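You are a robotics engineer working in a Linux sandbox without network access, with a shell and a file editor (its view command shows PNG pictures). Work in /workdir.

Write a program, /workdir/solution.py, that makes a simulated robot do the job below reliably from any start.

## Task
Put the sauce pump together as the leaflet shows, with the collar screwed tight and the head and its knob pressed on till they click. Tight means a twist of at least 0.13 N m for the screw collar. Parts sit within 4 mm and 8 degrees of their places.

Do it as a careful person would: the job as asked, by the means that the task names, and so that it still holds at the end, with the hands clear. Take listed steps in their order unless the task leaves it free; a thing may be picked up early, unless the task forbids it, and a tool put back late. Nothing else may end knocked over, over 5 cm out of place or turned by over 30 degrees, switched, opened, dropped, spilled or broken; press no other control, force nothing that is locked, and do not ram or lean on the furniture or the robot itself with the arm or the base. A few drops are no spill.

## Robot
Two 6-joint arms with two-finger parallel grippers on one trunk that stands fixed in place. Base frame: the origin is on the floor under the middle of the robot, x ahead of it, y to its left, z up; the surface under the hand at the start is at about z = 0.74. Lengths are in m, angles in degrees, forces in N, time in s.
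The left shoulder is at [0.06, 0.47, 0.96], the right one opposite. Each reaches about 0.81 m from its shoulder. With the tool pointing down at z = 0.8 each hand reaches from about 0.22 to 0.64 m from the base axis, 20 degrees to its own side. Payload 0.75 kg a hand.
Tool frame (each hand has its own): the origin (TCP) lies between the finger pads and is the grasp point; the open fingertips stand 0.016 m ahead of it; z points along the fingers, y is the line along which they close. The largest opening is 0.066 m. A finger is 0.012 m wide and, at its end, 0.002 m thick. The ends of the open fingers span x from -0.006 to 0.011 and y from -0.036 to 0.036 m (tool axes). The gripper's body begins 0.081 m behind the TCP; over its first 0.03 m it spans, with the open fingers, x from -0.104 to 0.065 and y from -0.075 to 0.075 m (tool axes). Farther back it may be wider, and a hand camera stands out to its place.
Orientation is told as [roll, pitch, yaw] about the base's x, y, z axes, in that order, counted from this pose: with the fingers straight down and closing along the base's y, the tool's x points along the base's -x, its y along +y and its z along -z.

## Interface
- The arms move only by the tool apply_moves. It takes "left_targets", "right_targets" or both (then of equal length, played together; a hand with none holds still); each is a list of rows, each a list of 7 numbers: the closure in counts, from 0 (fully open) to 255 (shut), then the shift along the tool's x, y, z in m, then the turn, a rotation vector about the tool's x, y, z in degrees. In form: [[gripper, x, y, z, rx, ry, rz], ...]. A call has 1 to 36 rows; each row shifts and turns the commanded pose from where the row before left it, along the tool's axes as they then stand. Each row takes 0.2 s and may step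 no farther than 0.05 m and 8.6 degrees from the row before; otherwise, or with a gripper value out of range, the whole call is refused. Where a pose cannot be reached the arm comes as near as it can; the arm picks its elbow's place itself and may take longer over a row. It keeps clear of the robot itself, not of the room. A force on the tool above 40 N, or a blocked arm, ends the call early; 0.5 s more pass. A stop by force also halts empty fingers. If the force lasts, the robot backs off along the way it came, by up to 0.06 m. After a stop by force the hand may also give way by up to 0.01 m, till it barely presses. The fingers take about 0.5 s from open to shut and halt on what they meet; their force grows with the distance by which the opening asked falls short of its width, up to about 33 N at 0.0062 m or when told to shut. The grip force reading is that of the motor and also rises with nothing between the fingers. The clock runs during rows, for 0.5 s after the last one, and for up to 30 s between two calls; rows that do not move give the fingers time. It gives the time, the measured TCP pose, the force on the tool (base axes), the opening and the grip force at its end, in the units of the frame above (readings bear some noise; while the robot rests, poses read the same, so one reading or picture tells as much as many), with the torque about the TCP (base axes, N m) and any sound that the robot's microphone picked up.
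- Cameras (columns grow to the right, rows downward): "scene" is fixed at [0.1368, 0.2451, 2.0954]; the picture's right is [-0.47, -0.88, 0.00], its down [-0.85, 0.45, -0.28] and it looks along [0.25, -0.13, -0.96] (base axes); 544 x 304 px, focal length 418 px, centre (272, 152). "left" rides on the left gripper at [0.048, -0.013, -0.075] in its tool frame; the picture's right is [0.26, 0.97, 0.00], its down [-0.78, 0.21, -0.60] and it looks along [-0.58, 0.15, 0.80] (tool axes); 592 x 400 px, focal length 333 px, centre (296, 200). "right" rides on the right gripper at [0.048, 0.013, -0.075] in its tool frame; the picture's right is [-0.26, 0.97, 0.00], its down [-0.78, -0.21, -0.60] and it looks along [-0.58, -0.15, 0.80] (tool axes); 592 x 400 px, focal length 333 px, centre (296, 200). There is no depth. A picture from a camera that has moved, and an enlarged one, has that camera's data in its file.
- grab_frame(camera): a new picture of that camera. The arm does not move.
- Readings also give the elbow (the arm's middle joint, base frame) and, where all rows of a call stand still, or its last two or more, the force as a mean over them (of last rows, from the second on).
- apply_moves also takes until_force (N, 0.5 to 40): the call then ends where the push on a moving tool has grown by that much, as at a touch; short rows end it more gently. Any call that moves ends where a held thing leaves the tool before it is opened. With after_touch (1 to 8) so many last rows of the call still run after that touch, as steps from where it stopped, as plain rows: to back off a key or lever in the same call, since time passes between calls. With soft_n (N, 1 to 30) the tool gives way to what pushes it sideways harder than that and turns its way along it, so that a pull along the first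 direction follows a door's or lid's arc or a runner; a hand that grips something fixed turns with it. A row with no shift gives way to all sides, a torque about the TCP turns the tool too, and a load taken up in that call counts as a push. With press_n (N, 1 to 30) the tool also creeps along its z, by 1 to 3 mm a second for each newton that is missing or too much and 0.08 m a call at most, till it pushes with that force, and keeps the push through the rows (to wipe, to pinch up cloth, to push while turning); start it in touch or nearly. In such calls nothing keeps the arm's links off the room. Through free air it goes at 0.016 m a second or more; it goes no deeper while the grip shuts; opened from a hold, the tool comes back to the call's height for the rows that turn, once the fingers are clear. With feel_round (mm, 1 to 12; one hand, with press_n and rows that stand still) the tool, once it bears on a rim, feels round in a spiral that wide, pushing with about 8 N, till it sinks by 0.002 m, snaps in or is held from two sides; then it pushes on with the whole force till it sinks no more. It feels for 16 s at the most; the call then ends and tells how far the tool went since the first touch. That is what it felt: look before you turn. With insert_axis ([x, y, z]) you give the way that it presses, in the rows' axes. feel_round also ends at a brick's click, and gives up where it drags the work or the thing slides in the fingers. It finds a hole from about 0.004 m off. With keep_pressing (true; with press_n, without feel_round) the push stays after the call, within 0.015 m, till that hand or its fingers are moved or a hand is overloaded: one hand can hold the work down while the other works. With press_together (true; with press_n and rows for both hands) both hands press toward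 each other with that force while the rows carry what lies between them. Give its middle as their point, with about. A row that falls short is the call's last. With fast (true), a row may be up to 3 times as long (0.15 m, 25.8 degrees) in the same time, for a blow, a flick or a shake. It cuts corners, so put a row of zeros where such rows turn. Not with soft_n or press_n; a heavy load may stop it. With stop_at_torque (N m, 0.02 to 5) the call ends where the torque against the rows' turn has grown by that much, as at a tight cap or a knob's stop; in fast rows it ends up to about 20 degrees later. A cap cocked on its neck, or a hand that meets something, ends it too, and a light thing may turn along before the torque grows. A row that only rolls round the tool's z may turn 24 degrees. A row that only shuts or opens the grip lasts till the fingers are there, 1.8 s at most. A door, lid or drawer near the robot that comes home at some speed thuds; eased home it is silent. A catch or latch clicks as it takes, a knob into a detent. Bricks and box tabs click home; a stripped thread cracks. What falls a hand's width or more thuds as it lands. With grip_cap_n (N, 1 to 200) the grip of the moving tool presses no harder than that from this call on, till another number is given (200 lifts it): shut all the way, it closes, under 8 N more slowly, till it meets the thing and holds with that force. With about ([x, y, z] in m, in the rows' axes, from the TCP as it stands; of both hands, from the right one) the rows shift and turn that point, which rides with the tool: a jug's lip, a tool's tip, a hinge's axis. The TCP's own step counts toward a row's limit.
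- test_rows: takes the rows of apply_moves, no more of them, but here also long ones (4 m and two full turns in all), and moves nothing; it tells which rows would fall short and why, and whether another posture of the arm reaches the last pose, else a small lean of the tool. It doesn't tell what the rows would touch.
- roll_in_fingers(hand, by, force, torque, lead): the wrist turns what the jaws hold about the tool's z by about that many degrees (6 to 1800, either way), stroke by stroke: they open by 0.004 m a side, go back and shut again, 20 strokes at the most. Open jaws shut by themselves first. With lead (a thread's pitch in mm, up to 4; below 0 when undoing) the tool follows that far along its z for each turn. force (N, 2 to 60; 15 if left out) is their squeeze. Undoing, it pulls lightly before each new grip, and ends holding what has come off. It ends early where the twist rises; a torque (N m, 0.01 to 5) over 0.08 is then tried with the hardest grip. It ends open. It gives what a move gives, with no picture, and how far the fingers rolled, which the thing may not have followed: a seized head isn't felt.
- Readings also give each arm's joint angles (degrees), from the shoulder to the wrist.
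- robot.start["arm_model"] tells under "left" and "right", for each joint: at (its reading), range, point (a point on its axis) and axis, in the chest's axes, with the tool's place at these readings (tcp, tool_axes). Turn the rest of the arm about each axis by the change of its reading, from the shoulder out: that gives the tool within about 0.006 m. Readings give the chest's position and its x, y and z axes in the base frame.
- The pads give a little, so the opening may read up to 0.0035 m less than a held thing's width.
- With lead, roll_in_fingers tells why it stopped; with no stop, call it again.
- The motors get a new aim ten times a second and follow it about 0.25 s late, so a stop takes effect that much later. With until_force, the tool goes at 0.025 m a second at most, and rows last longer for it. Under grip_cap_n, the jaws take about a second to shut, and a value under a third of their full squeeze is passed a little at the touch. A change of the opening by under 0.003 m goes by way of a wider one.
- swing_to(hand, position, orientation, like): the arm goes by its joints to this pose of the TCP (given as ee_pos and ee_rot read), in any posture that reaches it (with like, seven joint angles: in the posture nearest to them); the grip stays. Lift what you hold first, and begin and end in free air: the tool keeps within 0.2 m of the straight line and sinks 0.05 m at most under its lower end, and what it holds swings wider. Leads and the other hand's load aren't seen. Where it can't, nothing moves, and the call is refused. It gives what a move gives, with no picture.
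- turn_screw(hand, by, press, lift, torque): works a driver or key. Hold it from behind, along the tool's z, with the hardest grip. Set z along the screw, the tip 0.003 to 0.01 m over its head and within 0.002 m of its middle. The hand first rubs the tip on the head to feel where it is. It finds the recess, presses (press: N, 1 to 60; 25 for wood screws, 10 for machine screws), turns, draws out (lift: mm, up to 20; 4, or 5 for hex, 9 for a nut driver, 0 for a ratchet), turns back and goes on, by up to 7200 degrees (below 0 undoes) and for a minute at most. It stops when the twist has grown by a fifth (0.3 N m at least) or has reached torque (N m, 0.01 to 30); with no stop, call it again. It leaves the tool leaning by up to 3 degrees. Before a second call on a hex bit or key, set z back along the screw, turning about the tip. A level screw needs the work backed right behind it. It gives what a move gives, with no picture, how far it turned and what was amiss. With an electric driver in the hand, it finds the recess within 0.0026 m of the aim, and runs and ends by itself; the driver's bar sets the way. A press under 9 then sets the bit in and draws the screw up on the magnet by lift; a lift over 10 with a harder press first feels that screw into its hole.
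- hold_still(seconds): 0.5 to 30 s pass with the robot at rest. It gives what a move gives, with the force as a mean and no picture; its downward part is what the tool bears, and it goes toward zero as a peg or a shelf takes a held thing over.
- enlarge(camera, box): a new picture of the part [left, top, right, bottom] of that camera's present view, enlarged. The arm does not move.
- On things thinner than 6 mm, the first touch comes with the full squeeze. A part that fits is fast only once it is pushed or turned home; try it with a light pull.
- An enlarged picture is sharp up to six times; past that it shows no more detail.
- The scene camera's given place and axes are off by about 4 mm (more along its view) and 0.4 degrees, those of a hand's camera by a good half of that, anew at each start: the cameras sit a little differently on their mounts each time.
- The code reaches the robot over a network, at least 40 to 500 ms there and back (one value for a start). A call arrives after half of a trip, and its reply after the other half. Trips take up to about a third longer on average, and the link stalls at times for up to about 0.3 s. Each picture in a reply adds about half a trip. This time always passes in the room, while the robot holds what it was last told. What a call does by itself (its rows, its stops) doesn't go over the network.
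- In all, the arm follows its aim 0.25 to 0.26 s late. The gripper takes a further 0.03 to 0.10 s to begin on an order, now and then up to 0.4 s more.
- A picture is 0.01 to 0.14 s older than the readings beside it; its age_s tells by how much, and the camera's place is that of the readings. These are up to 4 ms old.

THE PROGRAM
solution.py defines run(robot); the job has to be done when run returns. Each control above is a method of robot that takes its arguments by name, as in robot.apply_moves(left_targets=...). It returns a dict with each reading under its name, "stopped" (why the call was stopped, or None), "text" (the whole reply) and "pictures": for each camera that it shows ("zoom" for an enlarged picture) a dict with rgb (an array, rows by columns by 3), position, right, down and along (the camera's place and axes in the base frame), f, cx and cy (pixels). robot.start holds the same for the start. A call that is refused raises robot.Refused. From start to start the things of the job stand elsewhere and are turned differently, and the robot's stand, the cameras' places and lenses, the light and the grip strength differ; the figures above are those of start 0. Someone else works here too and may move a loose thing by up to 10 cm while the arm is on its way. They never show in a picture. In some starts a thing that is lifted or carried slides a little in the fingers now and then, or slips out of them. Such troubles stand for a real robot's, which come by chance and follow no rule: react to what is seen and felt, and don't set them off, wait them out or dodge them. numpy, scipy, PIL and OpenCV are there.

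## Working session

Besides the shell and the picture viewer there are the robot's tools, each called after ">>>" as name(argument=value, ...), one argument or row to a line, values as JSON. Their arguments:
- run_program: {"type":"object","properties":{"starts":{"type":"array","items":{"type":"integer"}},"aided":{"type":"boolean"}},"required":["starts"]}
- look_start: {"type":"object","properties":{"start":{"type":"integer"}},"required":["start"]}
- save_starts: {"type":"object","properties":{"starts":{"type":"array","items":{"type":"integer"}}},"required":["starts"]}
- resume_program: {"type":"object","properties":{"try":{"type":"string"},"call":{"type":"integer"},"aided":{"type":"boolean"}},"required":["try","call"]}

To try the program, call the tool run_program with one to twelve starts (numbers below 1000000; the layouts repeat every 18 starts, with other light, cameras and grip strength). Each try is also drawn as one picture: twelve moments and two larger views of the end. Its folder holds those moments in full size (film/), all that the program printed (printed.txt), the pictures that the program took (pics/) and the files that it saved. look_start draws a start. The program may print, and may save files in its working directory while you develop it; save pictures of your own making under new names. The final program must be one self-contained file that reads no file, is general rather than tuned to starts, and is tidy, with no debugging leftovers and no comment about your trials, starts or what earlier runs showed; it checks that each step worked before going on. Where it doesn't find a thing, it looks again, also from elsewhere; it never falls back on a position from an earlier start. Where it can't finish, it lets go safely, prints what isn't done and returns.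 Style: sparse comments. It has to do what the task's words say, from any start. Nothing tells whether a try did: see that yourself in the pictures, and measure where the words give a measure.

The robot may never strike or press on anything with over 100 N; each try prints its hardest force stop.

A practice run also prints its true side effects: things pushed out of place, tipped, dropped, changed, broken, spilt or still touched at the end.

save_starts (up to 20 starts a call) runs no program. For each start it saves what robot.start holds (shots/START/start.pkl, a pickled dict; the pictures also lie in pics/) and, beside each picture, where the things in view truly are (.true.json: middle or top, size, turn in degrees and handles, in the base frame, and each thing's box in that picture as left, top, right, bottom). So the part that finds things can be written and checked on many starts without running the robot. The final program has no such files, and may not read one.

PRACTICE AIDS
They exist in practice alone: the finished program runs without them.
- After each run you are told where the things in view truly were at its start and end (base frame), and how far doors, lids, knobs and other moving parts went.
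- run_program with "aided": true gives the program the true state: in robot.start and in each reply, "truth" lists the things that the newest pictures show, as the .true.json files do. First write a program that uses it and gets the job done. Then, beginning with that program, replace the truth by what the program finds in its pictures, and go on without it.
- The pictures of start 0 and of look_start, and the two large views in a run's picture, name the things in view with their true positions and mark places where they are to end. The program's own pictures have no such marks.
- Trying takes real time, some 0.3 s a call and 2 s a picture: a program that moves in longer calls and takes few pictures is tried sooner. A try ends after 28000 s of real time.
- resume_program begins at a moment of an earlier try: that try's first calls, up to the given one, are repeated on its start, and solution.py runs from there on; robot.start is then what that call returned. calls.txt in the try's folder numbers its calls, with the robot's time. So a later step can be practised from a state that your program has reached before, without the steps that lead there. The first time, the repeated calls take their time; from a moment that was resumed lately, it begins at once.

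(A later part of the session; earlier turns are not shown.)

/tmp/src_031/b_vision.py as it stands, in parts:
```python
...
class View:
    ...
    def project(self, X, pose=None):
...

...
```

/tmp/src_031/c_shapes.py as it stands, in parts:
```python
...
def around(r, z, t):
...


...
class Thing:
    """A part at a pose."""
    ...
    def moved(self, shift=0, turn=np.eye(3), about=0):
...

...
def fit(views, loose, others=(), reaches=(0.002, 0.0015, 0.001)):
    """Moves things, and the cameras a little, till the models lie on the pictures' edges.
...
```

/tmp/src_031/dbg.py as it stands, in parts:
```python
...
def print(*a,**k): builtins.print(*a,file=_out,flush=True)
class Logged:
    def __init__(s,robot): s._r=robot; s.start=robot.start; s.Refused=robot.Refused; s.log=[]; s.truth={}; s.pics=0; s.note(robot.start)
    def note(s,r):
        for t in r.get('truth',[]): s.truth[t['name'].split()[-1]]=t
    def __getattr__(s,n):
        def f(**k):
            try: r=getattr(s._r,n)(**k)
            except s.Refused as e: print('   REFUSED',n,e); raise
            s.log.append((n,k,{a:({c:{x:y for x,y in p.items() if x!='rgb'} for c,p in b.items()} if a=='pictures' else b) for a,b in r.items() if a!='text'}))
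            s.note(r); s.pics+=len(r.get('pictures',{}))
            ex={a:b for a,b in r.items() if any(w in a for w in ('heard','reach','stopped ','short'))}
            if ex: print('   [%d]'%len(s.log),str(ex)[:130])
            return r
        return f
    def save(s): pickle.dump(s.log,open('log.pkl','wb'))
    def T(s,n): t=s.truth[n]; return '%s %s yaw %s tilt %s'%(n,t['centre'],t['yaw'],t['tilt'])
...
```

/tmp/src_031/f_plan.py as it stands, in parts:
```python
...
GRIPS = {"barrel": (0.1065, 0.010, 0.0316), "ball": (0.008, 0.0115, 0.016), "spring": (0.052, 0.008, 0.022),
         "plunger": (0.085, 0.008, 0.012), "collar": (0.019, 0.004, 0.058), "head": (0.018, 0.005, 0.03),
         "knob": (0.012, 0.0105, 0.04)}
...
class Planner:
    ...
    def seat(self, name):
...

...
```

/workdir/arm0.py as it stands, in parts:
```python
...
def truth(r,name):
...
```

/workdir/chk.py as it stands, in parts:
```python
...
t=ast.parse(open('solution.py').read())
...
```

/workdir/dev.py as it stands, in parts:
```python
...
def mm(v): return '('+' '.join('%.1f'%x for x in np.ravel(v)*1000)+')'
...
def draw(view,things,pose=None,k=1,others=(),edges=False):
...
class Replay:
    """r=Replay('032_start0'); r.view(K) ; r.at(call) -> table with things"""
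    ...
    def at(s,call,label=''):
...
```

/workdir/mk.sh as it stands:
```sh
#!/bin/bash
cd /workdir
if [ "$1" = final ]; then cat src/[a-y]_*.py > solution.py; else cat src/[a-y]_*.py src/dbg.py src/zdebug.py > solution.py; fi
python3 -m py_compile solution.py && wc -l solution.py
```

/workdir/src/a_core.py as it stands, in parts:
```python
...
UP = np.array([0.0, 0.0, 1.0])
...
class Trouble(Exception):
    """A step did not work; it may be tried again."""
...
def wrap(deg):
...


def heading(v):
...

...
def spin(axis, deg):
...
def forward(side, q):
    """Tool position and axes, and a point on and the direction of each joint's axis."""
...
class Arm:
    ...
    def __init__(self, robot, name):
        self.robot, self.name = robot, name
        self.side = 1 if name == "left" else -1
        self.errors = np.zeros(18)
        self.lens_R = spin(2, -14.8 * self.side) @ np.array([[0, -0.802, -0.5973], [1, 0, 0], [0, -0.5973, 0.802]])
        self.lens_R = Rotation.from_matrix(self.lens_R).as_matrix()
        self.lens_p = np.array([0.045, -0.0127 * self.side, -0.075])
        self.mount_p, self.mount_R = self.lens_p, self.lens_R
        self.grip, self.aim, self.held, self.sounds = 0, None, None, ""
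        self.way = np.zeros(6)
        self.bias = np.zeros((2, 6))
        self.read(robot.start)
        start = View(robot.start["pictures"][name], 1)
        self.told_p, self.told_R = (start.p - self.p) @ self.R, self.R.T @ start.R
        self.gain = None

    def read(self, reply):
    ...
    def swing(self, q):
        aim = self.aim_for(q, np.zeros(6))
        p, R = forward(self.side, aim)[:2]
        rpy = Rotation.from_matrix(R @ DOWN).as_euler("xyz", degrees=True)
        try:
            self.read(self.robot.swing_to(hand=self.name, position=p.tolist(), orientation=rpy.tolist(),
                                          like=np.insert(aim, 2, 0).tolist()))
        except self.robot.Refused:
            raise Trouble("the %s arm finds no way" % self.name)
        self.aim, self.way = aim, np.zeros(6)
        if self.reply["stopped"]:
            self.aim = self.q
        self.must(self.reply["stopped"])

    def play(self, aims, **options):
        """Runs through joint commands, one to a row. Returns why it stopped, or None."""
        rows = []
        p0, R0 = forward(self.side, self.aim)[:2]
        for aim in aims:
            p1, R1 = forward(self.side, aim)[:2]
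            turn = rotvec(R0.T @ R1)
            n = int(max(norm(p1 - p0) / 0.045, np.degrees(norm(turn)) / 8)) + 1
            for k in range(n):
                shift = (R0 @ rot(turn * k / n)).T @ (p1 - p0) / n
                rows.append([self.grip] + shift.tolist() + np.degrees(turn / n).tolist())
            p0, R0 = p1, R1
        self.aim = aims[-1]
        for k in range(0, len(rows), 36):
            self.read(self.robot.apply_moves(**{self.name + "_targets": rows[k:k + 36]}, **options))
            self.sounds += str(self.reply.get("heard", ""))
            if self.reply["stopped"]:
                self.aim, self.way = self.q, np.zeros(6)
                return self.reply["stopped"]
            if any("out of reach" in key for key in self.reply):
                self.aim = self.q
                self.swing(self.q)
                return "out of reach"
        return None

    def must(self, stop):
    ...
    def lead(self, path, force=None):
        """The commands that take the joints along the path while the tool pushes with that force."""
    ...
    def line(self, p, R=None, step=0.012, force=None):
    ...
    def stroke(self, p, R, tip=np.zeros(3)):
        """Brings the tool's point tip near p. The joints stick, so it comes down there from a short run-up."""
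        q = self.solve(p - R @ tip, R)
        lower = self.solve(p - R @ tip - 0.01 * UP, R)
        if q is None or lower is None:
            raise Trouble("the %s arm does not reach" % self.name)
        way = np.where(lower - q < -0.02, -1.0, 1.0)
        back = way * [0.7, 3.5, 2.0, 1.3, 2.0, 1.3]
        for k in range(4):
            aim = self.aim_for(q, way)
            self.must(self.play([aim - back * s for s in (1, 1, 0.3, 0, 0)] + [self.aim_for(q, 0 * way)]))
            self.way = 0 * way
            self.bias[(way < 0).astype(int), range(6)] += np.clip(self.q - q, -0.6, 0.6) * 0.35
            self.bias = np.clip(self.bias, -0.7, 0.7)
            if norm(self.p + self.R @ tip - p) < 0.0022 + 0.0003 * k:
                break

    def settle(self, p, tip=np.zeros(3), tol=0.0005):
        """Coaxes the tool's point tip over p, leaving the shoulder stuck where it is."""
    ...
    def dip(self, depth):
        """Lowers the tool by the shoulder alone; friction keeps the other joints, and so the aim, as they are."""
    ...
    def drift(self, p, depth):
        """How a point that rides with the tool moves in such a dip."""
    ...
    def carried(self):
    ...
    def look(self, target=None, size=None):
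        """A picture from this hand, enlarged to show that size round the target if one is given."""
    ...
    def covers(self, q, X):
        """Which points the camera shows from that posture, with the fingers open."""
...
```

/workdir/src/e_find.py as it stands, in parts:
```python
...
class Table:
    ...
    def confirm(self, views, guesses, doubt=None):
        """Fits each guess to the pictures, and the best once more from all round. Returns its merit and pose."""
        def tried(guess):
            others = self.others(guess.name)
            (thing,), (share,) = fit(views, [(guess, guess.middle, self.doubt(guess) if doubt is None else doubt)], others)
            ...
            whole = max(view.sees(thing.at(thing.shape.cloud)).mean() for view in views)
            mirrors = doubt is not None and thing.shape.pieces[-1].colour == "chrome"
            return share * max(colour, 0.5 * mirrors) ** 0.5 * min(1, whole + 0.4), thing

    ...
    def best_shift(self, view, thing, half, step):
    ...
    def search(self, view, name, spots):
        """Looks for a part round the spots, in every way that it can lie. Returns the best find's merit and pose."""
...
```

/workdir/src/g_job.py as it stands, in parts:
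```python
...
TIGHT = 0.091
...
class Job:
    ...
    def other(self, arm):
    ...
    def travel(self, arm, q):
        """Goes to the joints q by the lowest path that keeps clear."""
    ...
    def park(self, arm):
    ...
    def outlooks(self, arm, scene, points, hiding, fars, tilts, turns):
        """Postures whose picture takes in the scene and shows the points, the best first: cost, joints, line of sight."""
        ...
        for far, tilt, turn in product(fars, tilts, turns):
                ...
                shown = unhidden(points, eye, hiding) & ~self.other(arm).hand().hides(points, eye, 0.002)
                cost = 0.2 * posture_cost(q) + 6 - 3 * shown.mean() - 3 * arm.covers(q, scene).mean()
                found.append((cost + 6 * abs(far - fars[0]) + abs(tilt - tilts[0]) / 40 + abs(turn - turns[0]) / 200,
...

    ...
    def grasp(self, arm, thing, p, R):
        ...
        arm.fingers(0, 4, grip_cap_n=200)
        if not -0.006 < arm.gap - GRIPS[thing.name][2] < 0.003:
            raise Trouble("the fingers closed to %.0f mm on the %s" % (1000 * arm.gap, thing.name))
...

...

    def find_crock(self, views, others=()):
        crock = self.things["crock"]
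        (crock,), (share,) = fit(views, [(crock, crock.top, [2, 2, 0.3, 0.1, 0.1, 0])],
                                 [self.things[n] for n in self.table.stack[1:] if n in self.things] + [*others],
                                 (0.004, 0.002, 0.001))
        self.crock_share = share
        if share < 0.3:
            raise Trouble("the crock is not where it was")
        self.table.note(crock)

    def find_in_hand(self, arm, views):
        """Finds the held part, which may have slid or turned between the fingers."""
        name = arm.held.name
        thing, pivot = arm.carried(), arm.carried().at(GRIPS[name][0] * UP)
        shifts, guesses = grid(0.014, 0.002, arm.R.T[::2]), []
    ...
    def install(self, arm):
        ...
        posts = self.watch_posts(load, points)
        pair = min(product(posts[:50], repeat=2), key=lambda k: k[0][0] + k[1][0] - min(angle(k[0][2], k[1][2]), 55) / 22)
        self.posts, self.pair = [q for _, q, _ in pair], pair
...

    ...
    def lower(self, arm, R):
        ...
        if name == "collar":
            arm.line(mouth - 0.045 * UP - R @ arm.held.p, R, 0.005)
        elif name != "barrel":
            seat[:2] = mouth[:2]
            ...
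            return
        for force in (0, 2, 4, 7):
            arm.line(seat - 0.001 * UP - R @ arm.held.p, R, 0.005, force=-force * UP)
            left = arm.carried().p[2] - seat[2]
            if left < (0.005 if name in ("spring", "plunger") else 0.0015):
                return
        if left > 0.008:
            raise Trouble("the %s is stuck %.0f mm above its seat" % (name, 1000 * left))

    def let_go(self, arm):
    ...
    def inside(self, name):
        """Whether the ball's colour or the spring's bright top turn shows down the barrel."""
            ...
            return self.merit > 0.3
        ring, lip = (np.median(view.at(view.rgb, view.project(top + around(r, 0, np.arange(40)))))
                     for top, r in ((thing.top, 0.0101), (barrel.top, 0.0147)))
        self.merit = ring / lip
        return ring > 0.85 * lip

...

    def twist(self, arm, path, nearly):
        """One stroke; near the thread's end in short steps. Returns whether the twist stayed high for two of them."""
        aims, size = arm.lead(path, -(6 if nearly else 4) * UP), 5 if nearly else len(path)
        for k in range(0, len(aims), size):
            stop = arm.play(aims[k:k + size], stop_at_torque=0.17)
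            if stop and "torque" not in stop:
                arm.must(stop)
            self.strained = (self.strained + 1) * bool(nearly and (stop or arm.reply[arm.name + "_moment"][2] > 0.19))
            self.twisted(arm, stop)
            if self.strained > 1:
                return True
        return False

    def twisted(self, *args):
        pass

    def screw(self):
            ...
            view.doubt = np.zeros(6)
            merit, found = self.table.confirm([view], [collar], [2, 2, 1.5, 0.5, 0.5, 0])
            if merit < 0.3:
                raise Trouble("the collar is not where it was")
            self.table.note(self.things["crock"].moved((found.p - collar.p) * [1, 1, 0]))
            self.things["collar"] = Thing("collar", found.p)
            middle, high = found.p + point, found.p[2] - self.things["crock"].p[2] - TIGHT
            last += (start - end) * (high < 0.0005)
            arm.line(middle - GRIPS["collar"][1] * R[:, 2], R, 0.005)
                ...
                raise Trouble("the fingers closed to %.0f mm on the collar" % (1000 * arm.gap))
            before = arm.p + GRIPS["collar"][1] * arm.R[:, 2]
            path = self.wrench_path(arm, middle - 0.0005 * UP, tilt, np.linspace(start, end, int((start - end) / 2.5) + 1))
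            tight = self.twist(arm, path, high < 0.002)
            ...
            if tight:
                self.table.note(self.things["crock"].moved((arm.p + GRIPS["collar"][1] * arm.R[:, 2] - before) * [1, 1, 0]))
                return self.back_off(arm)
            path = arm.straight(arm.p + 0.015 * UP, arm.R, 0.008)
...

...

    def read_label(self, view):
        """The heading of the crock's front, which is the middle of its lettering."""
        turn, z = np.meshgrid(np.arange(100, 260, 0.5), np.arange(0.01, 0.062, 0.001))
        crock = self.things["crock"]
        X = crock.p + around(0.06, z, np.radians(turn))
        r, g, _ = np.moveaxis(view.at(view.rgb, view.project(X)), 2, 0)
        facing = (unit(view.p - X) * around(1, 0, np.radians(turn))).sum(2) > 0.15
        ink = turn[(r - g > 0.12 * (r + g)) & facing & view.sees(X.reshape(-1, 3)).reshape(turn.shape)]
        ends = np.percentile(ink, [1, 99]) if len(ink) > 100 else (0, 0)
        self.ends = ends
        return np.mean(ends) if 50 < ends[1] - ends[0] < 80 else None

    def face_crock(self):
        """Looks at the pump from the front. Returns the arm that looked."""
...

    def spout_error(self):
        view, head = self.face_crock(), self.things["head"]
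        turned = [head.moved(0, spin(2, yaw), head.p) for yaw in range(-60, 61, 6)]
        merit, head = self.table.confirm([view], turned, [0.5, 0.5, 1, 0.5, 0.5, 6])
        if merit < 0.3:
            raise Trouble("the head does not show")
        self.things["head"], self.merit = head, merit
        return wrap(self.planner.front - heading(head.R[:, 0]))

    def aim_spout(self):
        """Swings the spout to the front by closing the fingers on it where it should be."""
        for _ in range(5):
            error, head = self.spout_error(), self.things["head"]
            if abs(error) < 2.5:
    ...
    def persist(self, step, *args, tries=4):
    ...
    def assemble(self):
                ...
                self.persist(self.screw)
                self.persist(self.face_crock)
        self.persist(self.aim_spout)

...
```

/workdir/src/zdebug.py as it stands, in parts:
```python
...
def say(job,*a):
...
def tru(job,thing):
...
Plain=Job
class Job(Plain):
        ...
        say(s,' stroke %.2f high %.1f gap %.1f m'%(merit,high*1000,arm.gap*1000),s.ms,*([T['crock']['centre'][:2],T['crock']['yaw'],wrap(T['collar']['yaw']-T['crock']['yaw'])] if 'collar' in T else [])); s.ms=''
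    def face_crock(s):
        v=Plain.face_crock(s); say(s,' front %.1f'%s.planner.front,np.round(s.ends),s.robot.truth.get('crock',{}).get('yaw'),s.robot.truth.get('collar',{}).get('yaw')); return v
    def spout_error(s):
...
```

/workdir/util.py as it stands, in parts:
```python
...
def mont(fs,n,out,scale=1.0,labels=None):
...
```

View /workdir/pics/m1.png

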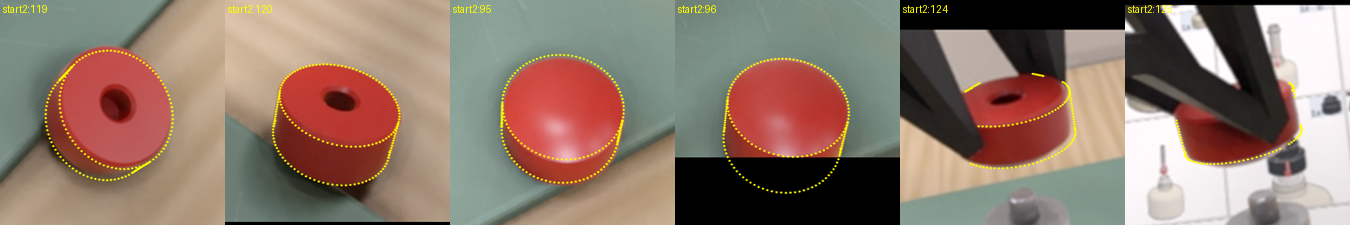

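```bash
cd /workdir && cat > ed.py <<'E'
import re
A,B,C,D,E,F,G,Z=['/workdir/src/%s.py'%n for n in 'a_core b_vision c_shapes d_calib e_find f_plan g_job zdebug'.split()]
def sub(f,a,b,n=1):
    s=open(f).read(); assert s.count(a)==n,(f,a,s.count(a)); open(f,'w').write(s.replace(a,b))
def method(f,name,new):
    s=open(f).read()
    m=re.search(r'    def %s\(self.*?(?=\n    def |\n    # ----|\n\ndef |\n\nclass |\n    @|\Z)'%name,s,re.S); assert m,name
    open(f,'w').write(s[:m.start()]+(new.strip('\n')+'\n'+s[m.end():] if new else s[m.end()+1:]))
E
python3 - <<'E'
from ed import *
sub(A,'''        self.way = np.zeros(6)
        self.bias =''','''        self.way, self.adrift = np.zeros(6), False
        self.bias =''')
sub(A,'''        self.aim, self.way = aim, np.zeros(6)
        if self.reply["stopped"]:
            self.aim = self.q
        self.must''','''        self.aim, self.way, self.adrift = aim, np.zeros(6), bool(self.reply["stopped"])
        self.must''')
sub(A,'''        rows = []
        p0, R0 = forward(self.side, self.aim)[:2]''','''        if self.adrift:  # Rows are relative, and a stop leaves the command somewhere unknown.
            self.swing(self.q)
        rows = []
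        p0, R0 = forward(self.side, self.aim)[:2]''')
sub(A,'''            if self.reply["stopped"]:
                self.aim, self.way = self.q, np.zeros(6)
                return self.reply["stopped"]
            if any("out of reach" in key for key in self.reply):
                self.aim = self.q
                self.swing(self.q)
                return "out of reach"
        return None
''','''            stop = self.reply["stopped"] or next((key for key in self.reply if "out of reach" in key), None)
            if stop:
                self.adrift = True
                return stop
        return None
''')
sub(A,'''        way = np.where(lower - q < -0.02, -1.0, 1.0)
''','''        way = np.where(lower - q < -0.02, -1.0, 1.0)
        way[1] = 1
''')
sub(E,'''            mirrors = doubt is not None and thing.shape.pieces[-1].colour == "chrome"
            return share * max(colour, 0.5 * mirrors) ** 0.5''','''            faint = doubt is not None and thing.shape.pieces[-1].colour in ("chrome", "pale")
            return share * max(colour, 0.5 * faint) ** 0.5''')
sub(G,"6 - 3 * shown.mean() - 3 * arm.covers(q, scene).mean()","8 - 5 * shown.mean() - 3 * arm.covers(q, scene).mean()")
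sub(G,"55) / 22)","55) / 25)")
sub(G,"if not -0.006 < arm.gap - GRIPS[thing.name][2] < 0.003:","if not -0.0038 < arm.gap - GRIPS[thing.name][2] < 0.002:")
method(G,'find_crock','''
    def find_crock(self, views, others=()):
        known = self.things["crock"]
        shifted = self.table.best_shift(views[0], known, 0.024, 0.002)[1]
        built = [self.things[n] for n in self.table.stack[1:] if n in self.things]
        finds = [fit(views, [(crock, crock.top, [2, 2, 0.3, 0.1, 0.1, 0])],
                     [*others] + [thing.moved(crock.p - known.p) for thing in built], (0.004, 0.002, 0.001))
                 for crock in (known, shifted)]
        (crock,), (share,) = max(finds, key=lambda find: find[1][0])
        self.crock_share = share
        if share < 0.35:
            raise Trouble("the crock is not where it was")
        self.table.note(crock)
''')
sub(G,'''            arm.line(mouth - 0.045 * UP - R @ arm.held.p, R, 0.005)
''','''            above = seat - arm.drift(seat, 0.017)
            arm.line(above + 0.003 * UP - R @ arm.held.p, R, 0.005)
            arm.settle(above, arm.held.p, 0.0007)
            arm.dip(arm.carried().p[2] - seat[2])
''')
sub(G,'''        for force in (0, 2, 4, 7):
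            arm.line(seat - 0.001 * UP - R @ arm.held.p, R, 0.005, force=-force * UP)
            left = arm.carried().p[2] - seat[2]
            if left < (0.005 if name in ("spring", "plunger") else 0.0015):
                return
        if left > 0.008:
            raise Trouble("the %s is stuck %.0f mm above its seat" % (name, 1000 * left))
''','''        for force in (0, 2, 4, 7):
            if arm.carried().p[2] - seat[2] > (0.0015 if name == "barrel" else 0.004):
                arm.line(seat - 0.001 * UP - R @ arm.held.p, R, 0.005, force=-force * UP)
        if arm.carried().p[2] - seat[2] > 0.009:
            raise Trouble("the %s is stuck above its seat" % name)
''')
sub(G,'''        ring, lip = (np.median(view.at(view.rgb, view.project(top + around(r, 0, np.arange(40)))))
                     for top, r in ((thing.top, 0.0101), (barrel.top, 0.0147)))
''','''        radii, level = np.linspace(-0.003, 0.003, 13)[:, None], view.rgb.mean(2)
        ring, lip = (np.median(view.at(level, view.project(top + around(r + radii, 0, np.arange(40)))).max(0))
                     for top, r in ((thing.top, 0.0101), (barrel.top, 0.0147)))
''')
method(G,'twist','''
    def twist(self, arm, path, nearly):
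        """One stroke, in short steps near the thread's end. Returns whether the twist has stayed high over several."""
        aims, size = arm.lead(path, -(6 if nearly else 4) * UP), 5 if nearly else len(path)
        for k in range(0, len(aims), size):
            stop = arm.play(aims[k:k + size], stop_at_torque=0.17)
            if stop and "torque" not in stop:
                arm.must(stop)
            strain = 1.5 if stop else arm.reply[arm.name + "_moment"][2] > 0.21
            self.strained = self.strained + strain if nearly and strain else 0
            self.twisted(arm, stop)
            if self.strained > 2:
                return True
        return False
''')
sub(G,'''            merit, found = self.table.confirm([view], [collar], [2, 2, 1.5, 0.5, 0.5, 0])
''','''            guesses = [Thing("collar", collar.p + dz * UP) for dz in (0, -0.003, -0.006)]
            merit, found = self.table.confirm([view], guesses, [2, 2, 1.5, 2, 2, 0])
''')
sub(G,'''            self.table.note(self.things["crock"].moved((found.p - collar.p) * [1, 1, 0]))
            self.things["collar"] = Thing("collar", found.p)
            middle, high = found.p + point, found.p[2] - self.things["crock"].p[2] - TIGHT
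''','''            middle, high = found.at(point), found.p[2] - self.things["crock"].p[2] - TIGHT
            self.table.note(self.things["crock"].moved((middle - collar.at(point)) * [1, 1, 0]))
            self.things["collar"] = Thing("collar", middle - point)
''')
sub(G,'''            before = arm.p + GRIPS["collar"][1] * arm.R[:, 2]
''','')
sub(G,'''                self.table.note(self.things["crock"].moved((arm.p + GRIPS["collar"][1] * arm.R[:, 2] - before) * [1, 1, 0]))
''','')
method(G,'read_label','''
    def read_label(self, view):
        """The heading of the crock's front, which is the middle of its lettering."""
        crock = self.things["crock"]
        turn, z = np.meshgrid(heading(view.p - crock.p) + np.arange(-58, 58, 0.5), np.arange(0.016, 0.058, 0.001))
        r, g, _ = cv2.split(view.at(view.rgb, view.project(crock.p + around(0.06, z, np.radians(turn)))))
        plain = [cv2.morphologyEx(channel, cv2.MORPH_CLOSE, np.ones((1, 15), np.uint8)) for channel in (r, g)]
        ink = turn[(g < 0.88 * plain[1]) & (r / plain[0] > 1.03 * g / plain[1])]
        ends = np.percentile(ink, [0.5, 99.5]) if len(ink) > 200 else (0, 0)
        self.ends = ends
        return np.mean(ends) if 57 < ends[1] - ends[0] < 70 else None
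''')
method(G,'face_crock','''
    def face_crock(self, bearing):
        """Looks at the pump from the front, so far off to one side."""
        crock, arm = self.things["crock"], self.arms[0]
        self.park(self.other(arm))
        arm.grip = 0
        label = crock.p + around(0.061, 0.035, np.radians(self.planner.front + np.arange(-35, 36, 5)))
        scene = np.r_[label, crock.top + around(0.07, 0.1, np.arange(6))]
        spots = self.outlooks(arm, scene, label, [], (0.3, 0.36), (22, 12, 32), range(45, -20, -10))
        self.travel(arm, min(spots, key=lambda k: k[0] + abs(wrap(heading(-k[2]) - self.planner.front - bearing)) / 15)[1])
        view = arm.look(crock.top, 0.26)
        self.find_crock([view])
        return view

    def find_front(self):
        for bearing in (0, -20, 20):
            self.face_crock(bearing)
            view = self.arms[0].look(self.things["crock"].middle - 0.01 * UP, 0.17)
            self.find_crock([view])
            front = self.read_label(view)
            if front is not None:
                self.planner.front = front
                return
        raise Trouble("the crock's label does not show")
''')
method(G,'spout_error','''
    def spout_error(self):
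        views, head = [self.face_crock(bearing) for bearing in (30, 0)], self.things["head"]
        for span in (45, 180):
            turned = [head.moved(0, spin(2, yaw), head.p) for yaw in range(-span, span, 3)]
            merit, found = self.table.confirm(views, turned, [0.5, 0.5, 1, 0.5, 0.5, 3])
            if merit > 0.5:
                break
        if merit < 0.35:
            raise Trouble("the head does not show")
        self.things["head"], self.merit = found, merit
        return wrap(self.planner.front - heading(found.R[:, 0]))
''')
sub(G,"self.persist(self.face_crock)","self.persist(self.find_front)")
sub(Z,'''    def face_crock(s):
        v=Plain.face_crock(s); say(s,' front %.1f'%s.planner.front,np.round(s.ends),s.robot.truth.get('crock',{}).get('yaw'),s.robot.truth.get('collar',{}).get('yaw')); return v''','''    def read_label(s,view):
        v=Plain.read_label(s,view); say(s,' front',v,np.round(s.ends),s.robot.truth.get('crock',{}).get('yaw'),s.robot.truth.get('collar',{}).get('yaw'),tru(s,s.things['crock'])); return v''')
sub('/workdir/src/dbg.py',"        def f(**k):\n","        def f(**k):\n            if len(s.log)>CAP: raise RuntimeError('CAP')\n")
sub('/workdir/src/dbg.py',"class Logged:","CAP=600\nclass Logged:")
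E
./mk.sh; python3 chk.py; cat > an35.py <<'E'
exec(open('dev.py').read())
j=Job.__new__(Job)
for run,call,k in (('032_start4',572,140),('032_start4',329,81),('032_start0',406,101),('032_start0',303,81),('032_start8',381,108),('032_start2',344,85),('032_start6',324,83)):
    r=Replay(run); j.table=t=r.at(call); j.things=t.things; v=r.view(k); tr=wrap(t.snap['truth']['crock']['yaw']-90)%360
    b=t.things['crock'].p; t0=time.time(); j.find_crock([v]); print(tr,j.read_label(v),j.ends,'%.2f'%j.crock_share,mm(t.things['crock'].p-b),'%.1fs'%(time.time()-t0))
for d in sorted(glob.glob('runs/032*')):
    r=Replay(d[5:]); out=[]
    for n in [x for x in r.snaps if x['label']=='CHECK'][:2]:
        j.table=t=r.at(n['call'],'CHECK'); j.things=t.things; j.peer=lambda:r.view(n['pics']); j.inside('spring'); out.append('%.2f'%j.merit)
    print(d,out,end='; ')
E
python3 an35.py
```

```text
1970 solution.py
undefined {'tries'}
unused {'_', '__getattr__'}
179.0 None [-212.7538 -156.2538] 0.94 (0.1 -0.7 0.0) 0.2s
179.0 None [-212.5816 -156.0816] 0.95 (0.0 0.1 0.0) 0.2s
179.0 178.48492069856633 [147.2349 209.7349] 0.94 (0.1 -0.1 0.0) 0.2s
179.0 -181.68326534791626 [-212.9333 -150.4333] 0.92 (7.7 2.8 0.0) 0.1s
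177.0 174.88155030037782 [146.1316 203.6316] 0.92 (0.1 0.7 0.0) 0.1s
176.0 174.68900607535286 [144.189 205.189] 0.91 (0.5 0.4 0.0) 0.1s
179.0 179.18127151278017 [147.6813 210.6813] 0.94 (0.1 -1.1 0.0) 0.1s
runs/032_start0 ['0.67', '0.40']; runs/032_start2 ['0.69', '0.47']; runs/032_start3 ['0.54', '0.48']; runs/032_start4 ['0.55', '0.41']; runs/032_start5 ['0.67', '0.41']; runs/032_start6 ['0.65', '0.43']; runs/032_start8 ['0.72', '0.50']; runs/032_start9 ['0.46', '0.43']; 
```

```bash
cd /workdir && cat > an36.py <<'E'
exec(open('dev.py').read())
ims=[]
for run in ('032_start0','032_start5','032_start9'):
    r=Replay(run); n=[x for x in r.snaps if x['label']=='CHECK'][1]; t=r.at(n['call'],'CHECK'); v=r.view(n['pics']); b=t.things['barrel']
    (b2,),s=fit([v],[(b,b.top,[2,2,.3,.1,.1,0])]); print(run,n['pics'],b.p,mm(b2.p-b.p),s,t.things['crock'].p,v.p-b.top)
    sp=Thing('spring',b2.p+.012*UP); ims.append(draw(v,[b2,sp]))
mont(ims,3,'pics/m1.png',.75)
E
python3 an36.py; sed -n '/def inside/,/def seated/p' src/g_job.py
```

```text
032_start0 41 [0.5061 0.0016 0.7655] (0.3 -0.9 0.1) [0.7465] [0.506  0.001  0.7496] [-0.0003  0.0001  0.1476]
032_start5 42 [0.5123 0.0131 0.7656] (0.4 -0.2 0.1) [0.7647] [0.5114 0.0129 0.7495] [0.0005 0.0002 0.1476]
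032_start9 78 [0.5062 0.2141 0.7661] (-0.1 -0.1 -0.1) [0.2655] [0.5066 0.214  0.75  ] [-0.0009 -0.0001  0.1488]
    def inside(self, name):
        """Whether the ball's colour or the spring's bright top turn shows down the barrel."""
        view, barrel = self.peer(), self.things["barrel"]
        (barrel,), _ = fit([view], [(barrel, barrel.top, [2, 2, 0.3, 0.1, 0.1, 0])])
        thing = Thing(name, barrel.p + (HOME[name] - HOME["barrel"]) * UP)
        if name == "ball":
            self.merit = scan(view, thing, grid(0.002, 0.001, np.eye(3)[:2])).max()
            return self.merit > 0.3
        radii, level = np.linspace(-0.003, 0.003, 13)[:, None], view.rgb.mean(2)
        ring, lip = (np.median(view.at(level, view.project(top + around(r + radii, 0, np.arange(40)))).max(0))
                     for top, r in ((thing.top, 0.0101), (barrel.top, 0.0147)))
        self.merit = ring / lip
        return ring > 0.85 * lip

    def seated(self, name):
```

View /workdir/pics/m1.png

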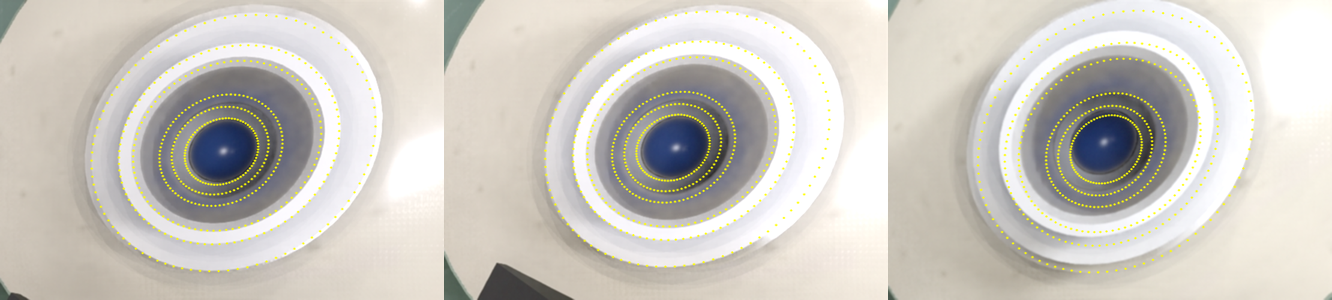

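```bash
cd /workdir && python3 - <<'E'
from ed import *
sub(G,"(barrel,), _ = fit([view], [(barrel, barrel.top, [2, 2, 0.3, 0.1, 0.1, 0])])","barrel = self.table.confirm([view], [barrel], [2, 2, 0.3, 0.1, 0.1, 0])[1]")
sub(G,"if 57 < ends[1] - ends[0] < 70","if 56 < ends[1] - ends[0] < 70")
s=open('an35.py').read(); s=s[:s.index('for run,call')]+s[s.index('for d in sorted'):].replace('[:2]','[1:3]'); open('an35.py','w').write(s)
E
python3 an35.py; ./mk.sh
```

```text
runs/032_start0 ['0.40', '1.40']; runs/032_start2 ['0.47', '1.25']; runs/032_start3 ['0.48', '1.56']; runs/032_start4 ['0.41', '1.19']; runs/032_start5 ['0.41', '1.28']; runs/032_start6 ['0.44', '1.30']; runs/032_start8 ['0.50', '1.33']; runs/032_start9 ['0.43', '1.28']; 1970 solution.py
```

>>> run_program(
  starts=[1,3,6,7,10,11,13,15],
  aided=true,
)

```text
start 1: the program ran to its end; ended at 736 s after 375 calls; force stops 0; side effects: pp head is still touched; picture: runs/033_start1/film.png
truly, at the start (base frame, m): pump barrel middle [0.64, 0.273, 0.806], turned 2.0 degrees; valve ball middle [0.406, 0.333, 0.758], turned 142.0 degrees; pump spring middle [0.478, 0.248, 0.78], turned 99.0 degrees; pump plunger middle [0.535, 0.35, 0.8], turned -90.0 degrees; screw collar middle [0.398, -0.173, 0.771], turned -141.0 degrees; pump head middle [0.541, -0.19, 0.768], turned -19.0 degrees; push knob middle [0.586, -0.058, 0.76], turned -31.0 degrees; sauce crock middle [0.505, 0.11, 0.804], turned -90.0 degrees; green prep board middle [0.535, 0.11, 0.749], turned -90.0 degrees
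truly, at the end (base frame, m): pump plunger middle [0.504, 0.11, 0.888], turned -122.0 degrees; screw collar middle [0.504, 0.11, 0.862], turned -153.0 degrees; pump head middle [0.539, -0.191, 0.817], turned -18.0 degrees; push knob middle [0.586, -0.058, 0.76], turned -32.0 degrees; brown drumette middle [0.47, -0.338, 0.758], turned -176.0 degrees; yellow drumette middle [0.47, -0.399, 0.759], turned -2.0 degrees; oblong dish middle [0.47, -0.4, 0.746], turned 180.0 degrees; sauce crock middle [0.504, 0.11, 0.804], turned -91.0 degrees; green prep board middle [0.535, 0.11, 0.749], turned -90.0 degrees; red drumette middle [0.47, -0.462, 0.758], turned 176.0 degrees

start 3: the program ran to its end; ended at 1005 s after 488 calls; force stops 0; side effects: none; picture: runs/033_start3/film.png
truly, at the start (base frame, m): pump barrel middle [0.62, 0.329, 0.806], turned -96.0 degrees; valve ball middle [0.521, 0.215, 0.758], turned -108.0 degrees; pump spring middle [0.387, 0.225, 0.77], turned 2.0 degrees; pump plunger middle [0.585, 0.25, 0.8], turned -90.0 degrees; screw collar middle [0.439, -0.182, 0.771], turned -86.0 degrees; pump head middle [0.693, -0.06, 0.768], turned 148.0 degrees; push knob middle [0.51, -0.242, 0.76], turned -90.0 degrees; sauce crock middle [0.555, 0.01, 0.804], turned -90.0 degrees; green prep board middle [0.585, 0.01, 0.749], turned -90.0 degrees
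truly, at the end (base frame, m): pump plunger middle [0.552, 0.011, 0.888], turned -147.0 degrees; screw collar middle [0.553, 0.011, 0.862], turned 135.0 degrees; pump head middle [0.519, 0.01, 0.94], turned -90.0 degrees; push knob middle [0.553, 0.01, 0.958], turned -159.0 degrees; yellow drumette middle [0.52, -0.499, 0.759], turned -2.0 degrees; brown drumette middle [0.52, -0.438, 0.758], turned -176.0 degrees; oblong dish middle [0.52, -0.5, 0.746], turned 180.0 degrees; red drumette middle [0.52, -0.562, 0.758], turned 176.0 degrees

start 6: the program ran to its end; ended at 1069 s after 466 calls; force stops 0; side effects: none; picture: runs/033_start6/film.png
truly, at the start (base frame, m): pump barrel middle [0.469, 0.342, 0.806], turned -139.0 degrees; valve ball middle [0.48, 0.156, 0.758], turned 95.0 degrees; pump spring middle [0.361, 0.052, 0.77], turned -143.0 degrees; pump plunger middle [0.535, 0.25, 0.8], turned -90.0 degrees; screw collar middle [0.479, -0.313, 0.771], turned 22.0 degrees; pump head middle [0.343, -0.059, 0.761], turned -116.0 degrees; push knob middle [0.556, -0.113, 0.76], turned 78.0 degrees; sauce crock middle [0.505, 0.01, 0.804], turned -90.0 degrees; green prep board middle [0.535, 0.01, 0.749], turned -90.0 degrees; brown drumette middle [0.47, -0.438, 0.758], turned -176.0 degrees
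truly, at the end (base frame, m): pump plunger middle [0.507, 0.005, 0.888], turned -84.0 degrees; screw collar middle [0.507, 0.005, 0.862], turned 81.0 degrees; pump head middle [0.474, 0.008, 0.94], turned -96.0 degrees; push knob middle [0.507, 0.005, 0.958], turned 72.0 degrees; yellow drumette middle [0.47, -0.499, 0.759], turned -2.0 degrees; brown drumette middle [0.47, -0.438, 0.758], turned -176.0 degrees; oblong dish middle [0.47, -0.5, 0.746], turned 180.0 degrees; red drumette middle [0.47, -0.562, 0.758], turned 176.0 degrees; dip tub middle [0.51, -0.7, 0.756], turned -90.0 degrees

start 7: the program ran to its end; ended at 658 s after 343 calls; force stops 0; side effects: none; picture: runs/033_start7/film.png
truly, at the start (base frame, m): pump barrel middle [0.61, 0.288, 0.806], turned -136.0 degrees; valve ball middle [0.385, 0.113, 0.758], turned 63.0 degrees; pump spring middle [0.643, 0.087, 0.78], turned -74.0 degrees; pump plunger middle [0.535, 0.35, 0.8], turned -90.0 degrees; screw collar middle [0.43, -0.194, 0.771], turned -177.0 degrees; pump head middle [0.382, -0.002, 0.768], turned -89.0 degrees; push knob middle [0.368, 0.231, 0.758], turned -135.0 degrees; sauce crock middle [0.505, 0.11, 0.804], turned -90.0 degrees; green prep board middle [0.535, 0.11, 0.749], turned -90.0 degrees
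truly, at the end (base frame, m): pump plunger middle [0.507, 0.108, 0.888], turned -114.0 degrees; screw collar middle [0.506, 0.108, 0.877], turned -132.0 degrees; pump head middle [0.382, -0.002, 0.768], turned -89.0 degrees; push knob middle [0.368, 0.231, 0.758], turned -135.0 degrees; yellow drumette middle [0.47, -0.399, 0.759], turned -2.0 degrees; red drumette middle [0.47, -0.462, 0.758], turned 176.0 degrees; oblong dish middle [0.47, -0.4, 0.746], turned 180.0 degrees; brown drumette middle [0.47, -0.338, 0.758], turned -176.0 degrees; dip tub middle [0.51, -0.6, 0.756], turned -90.0 degrees

start 10: the program ran to its end; ended at 1257 s after 601 calls; force stops 0; side effects: pp knob is still touched; picture: runs/033_start10/film.png
truly, at the start (base frame, m): pump barrel middle [0.368, 0.212, 0.759], turned -106.0 degrees; valve ball middle [0.448, 0.148, 0.758], turned 0.0 degrees; pump spring middle [0.403, 0.055, 0.77], turned 48.0 degrees; pump plunger middle [0.585, 0.25, 0.8], turned -90.0 degrees; screw collar middle [0.531, -0.15, 0.771], turned 104.0 degrees; pump head middle [0.574, -0.287, 0.768], turned 97.0 degrees; push knob middle [0.432, 0.0, 0.76], turned -69.0 degrees; sauce crock middle [0.555, 0.01, 0.804], turned -90.0 degrees; dip tub middle [0.56, -0.7, 0.756], turned -90.0 degrees; red drumette middle [0.52, -0.562, 0.758], turned 176.0 degrees; green prep board middle [0.585, 0.01, 0.749], turned -90.0 degrees; oblong dish middle [0.52, -0.5, 0.746], turned 180.0 degrees; brown drumette middle [0.52, -0.438, 0.758], turned -176.0 degrees
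truly, at the end (base frame, m): pump plunger middle [0.553, 0.011, 0.888], turned -143.0 degrees; screw collar middle [0.553, 0.011, 0.862], turned 8.0 degrees; pump head middle [0.521, 0.006, 0.942], turned -81.0 degrees; push knob middle [0.553, 0.013, 0.976], turned -98.0 degrees; sauce crock middle [0.553, 0.011, 0.804], turned -91.0 degrees; green prep board middle [0.585, 0.01, 0.749], turned -90.0 degrees; leaflet middle [0.865, 0.01, 0.873], turned -90.0 degrees

start 11: the program ran to its end; ended at 919 s after 437 calls; force stops 0; side effects: none; picture: runs/033_start11/film.png
truly, at the start (base frame, m): pump barrel middle [0.611, 0.293, 0.806], turned -165.0 degrees; valve ball middle [0.557, 0.193, 0.758], turned -50.0 degrees; pump spring middle [0.346, 0.195, 0.77], turned -95.0 degrees; pump plunger middle [0.535, 0.25, 0.8], turned -90.0 degrees; screw collar middle [0.567, -0.241, 0.771], turned -22.0 degrees; pump head middle [0.414, -0.115, 0.768], turned -161.0 degrees; push knob middle [0.402, 0.039, 0.76], turned 18.0 degrees; sauce crock middle [0.505, 0.01, 0.804], turned -90.0 degrees; green prep board middle [0.535, 0.01, 0.749], turned -90.0 degrees
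truly, at the end (base frame, m): pump plunger middle [0.504, 0.005, 0.888], turned -96.0 degrees; screw collar middle [0.505, 0.005, 0.862], turned -105.0 degrees; pump head middle [0.471, 0.006, 0.94], turned -91.0 degrees; push knob middle [0.504, 0.005, 0.958], turned 36.0 degrees; yellow drumette middle [0.47, -0.499, 0.759], turned -2.0 degrees; brown drumette middle [0.47, -0.438, 0.758], turned -176.0 degrees; oblong dish middle [0.47, -0.5, 0.746], turned -180.0 degrees; red drumette middle [0.47, -0.562, 0.758], turned 176.0 degrees; dip tub middle [0.51, -0.7, 0.756], turned -90.0 degrees

start 13: the program ran to its end; ended at 592 s after 305 calls; force stops 0; side effects: none; picture: runs/033_start13/film.png
truly, at the start (base frame, m): pump barrel middle [0.392, 0.192, 0.806], turned 83.0 degrees; valve ball middle [0.474, 0.284, 0.758], turned -37.0 degrees; pump spring middle [0.602, 0.302, 0.78], turned 38.0 degrees; pump plunger middle [0.535, 0.25, 0.8], turned -90.0 degrees; screw collar middle [0.477, 0.17, 0.771], turned 40.0 degrees; pump head middle [0.389, -0.045, 0.768], turned -141.0 degrees; push knob middle [0.562, -0.093, 0.76], turned 143.0 degrees; sauce crock middle [0.505, 0.01, 0.804], turned -90.0 degrees; green prep board middle [0.535, 0.01, 0.749], turned -90.0 degrees
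truly, at the end (base frame, m): pump plunger middle [0.507, 0.007, 0.889], turned -83.0 degrees; screw collar middle [0.506, 0.008, 0.876], turned 69.0 degrees; pump head middle [0.389, -0.045, 0.768], turned -141.0 degrees; push knob middle [0.562, -0.093, 0.76], turned 143.0 degrees; yellow drumette middle [0.47, -0.499, 0.759], turned -2.0 degrees; brown drumette middle [0.47, -0.438, 0.758], turned -176.0 degrees; oblong dish middle [0.47, -0.5, 0.746], turned -180.0 degrees; red drumette middle [0.47, -0.562, 0.758], turned 176.0 degrees; dip tub middle [0.51, -0.7, 0.756], turned -90.0 degrees

start 15: the program ran to its end; ended at 1173 s after 601 calls; force stops 0; side effects: none; picture: runs/033_start15/film.png
truly, at the start (base frame, m): pump barrel middle [0.337, 0.149, 0.796], turned -31.0 degrees; valve ball middle [0.443, 0.146, 0.758], turned 30.0 degrees; pump spring middle [0.49, 0.162, 0.78], turned -105.0 degrees; pump plunger middle [0.535, 0.25, 0.8], turned -90.0 degrees; screw collar middle [0.565, -0.262, 0.771], turned 83.0 degrees; pump head middle [0.391, -0.24, 0.761], turned 76.0 degrees; push knob middle [0.479, -0.333, 0.76], turned -124.0 degrees; sauce crock middle [0.505, 0.01, 0.804], turned -90.0 degrees; green prep board middle [0.535, 0.01, 0.749], turned -90.0 degrees; brown drumette middle [0.47, -0.438, 0.758], turned -176.0 degrees; yellow drumette middle [0.47, -0.499, 0.759], turned -2.0 degrees; oblong dish middle [0.47, -0.5, 0.746], turned 180.0 degrees
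truly, at the end (base frame, m): pump plunger middle [0.506, 0.009, 0.888], turned -146.0 degrees; screw collar middle [0.505, 0.009, 0.862], turned 48.0 degrees; pump head middle [0.473, 0.004, 0.941], turned -80.0 degrees; push knob middle [0.506, 0.009, 0.959], turned -16.0 degrees; sauce crock middle [0.505, 0.009, 0.804], turned -91.0 degrees; green prep board middle [0.535, 0.01, 0.749], turned -90.0 degrees; leaflet middle [0.819, 0.013, 0.873], turned -90.0 degrees
```

```bash
cd /workdir; wc -l src/*.py; for s in 1; do echo "== $s"; grep -v "in hand\|LACK\|stopped in row" runs/033_start$s/dbg.txt | cut -c1-170 | tail -40; done; ls runs | tail -12
```

```text
  351 src/a_core.py
  145 src/b_vision.py
  274 src/c_shapes.py
   79 src/d_calib.py
   25 src/dbg.py
  160 src/e_find.py
  175 src/f_plan.py
  686 src/g_job.py
   75 src/zdebug.py
 1970 total
== 1
[254 p76]  measure [0.8  0.7  0.81] tip (-2.4 1.5 23.1) mid (-2.1 2.1 94.1) t0.4 true (-2.0 2.0 93.0) t0
[262 p79]  measure [0.8  0.67 0.85] tip (-1.1 -1.1 6.9) mid (-0.8 -0.7 77.9) t0.3 true (0.0 0.0 78.0) t0
[265 p79]  enter True (0.6 0.7 5.2) (0.4 1.0 -9.5) 
[272 p79]  lowered collar (2.1 -0.4 4.6) [4.0, -0.4, 18.1]  sep 39
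[278 p80] CHECK collar True 0.72 high -1.4 true (0.0 0.0 67.0) t0 crock 0.64 err(4.8 -6.2 -0.6) tilt 0/0
[278 p80]  turn left [ 35.  21. -66.]
[285 p81]  stroke 0.68 high 7.2 gap 57.6 m  0.06 [0.505, 0.11] -90.0 -121.0
[292 p82]  stroke 0.68 high 6.6 gap 56.4 m  0.07 [0.505, 0.11] -90.0 154.0
[299 p83]  stroke 0.63 high 5.8 gap 55.6 m  0.09 [0.505, 0.11] -90.0 68.0
[306 p84]  stroke 0.68 high 4.9 gap 55.9 m  0.07 [0.505, 0.11] -90.0 -21.0
[313 p85]  stroke 0.68 high 3.9 gap 56.1 m  0.01 [0.505, 0.11] -90.0 -111.0
[320 p86]  stroke 0.64 high 2.8 gap 56.0 m  0.07 [0.505, 0.11] -90.0 159.0
[333 p87]  stroke 0.66 high 1.9 gap 56.1 m  0.11 0.05 0.04 0.04 0.06 0.09 0.06 [0.504, 0.11] -90.0 68.0
[346 p88]  stroke 0.70 high 0.8 gap 55.8 m  0.06 0.06 0.03 0.05 0.04 0.11 0.15 [0.504, 0.11] -90.0 -21.0
[358 p89]  stroke 0.71 high -0.1 gap 56.3 m  0.12 0.08 0.09 -0.08! -0.05! [0.504, 0.11] -91.0 -62.0
[366 p91]  front -181.4537625678112 [-212. -151.] -91.0 -153.0 err(7.2 -5.6 -0.6) tilt 0/0
[369 p92]  sight head right 1 0.86 err(6.4 -5.1 -0.0) tilt 0/0 yaw -109/-109
[371 p93]  sight head right 2 0.79 err(7.1 -5.9 -0.6) tilt 1/0 yaw -109/-109
[375 p93]  grasp head tilt 51 cost 5.9 gap 28.6 [  18.   51.   70.   57.   63. -110.]
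Traceback (most recent call last):
  File "solution.py", line 1967, in run
    try: plain_run(robot)
         ~~~~~~~~~^^^^^^^
  File "solution.py", line 1868, in run
    step()
    ~~~~^^
  File "solution.py", line 1847, in assemble
    self.persist(self.fit_part, name)
    ~~~~~~~~~~~~^^^^^^^^^^^^^^^^^^^^^
  File "solution.py", line 1819, in persist
    return step(*args)
  File "solution.py", line 1841, in fit_part
    self.install(arm)
    ~~~~~~~~~~~~^^^^^
  File "solution.py", line 1483, in install
    self.travel(arm, arm.solve(mouth + (HOVER + 0.02) * UP - R @ arm.held.p, R))
                                                             ~~^~~~~~~~~~~~
ValueError: matmul: Input operand 0 does not have enough dimensions (has 0, gufunc core with signature (n?,k),(k,m?)->(n?,m?) requires 1)

END calls 375 pics 93 real 1115 cpu 124
032_start5
032_start6
032_start8
032_start9
033_start1
033_start10
033_start11
033_start13
033_start15
033_start3
033_start6
033_start7
```

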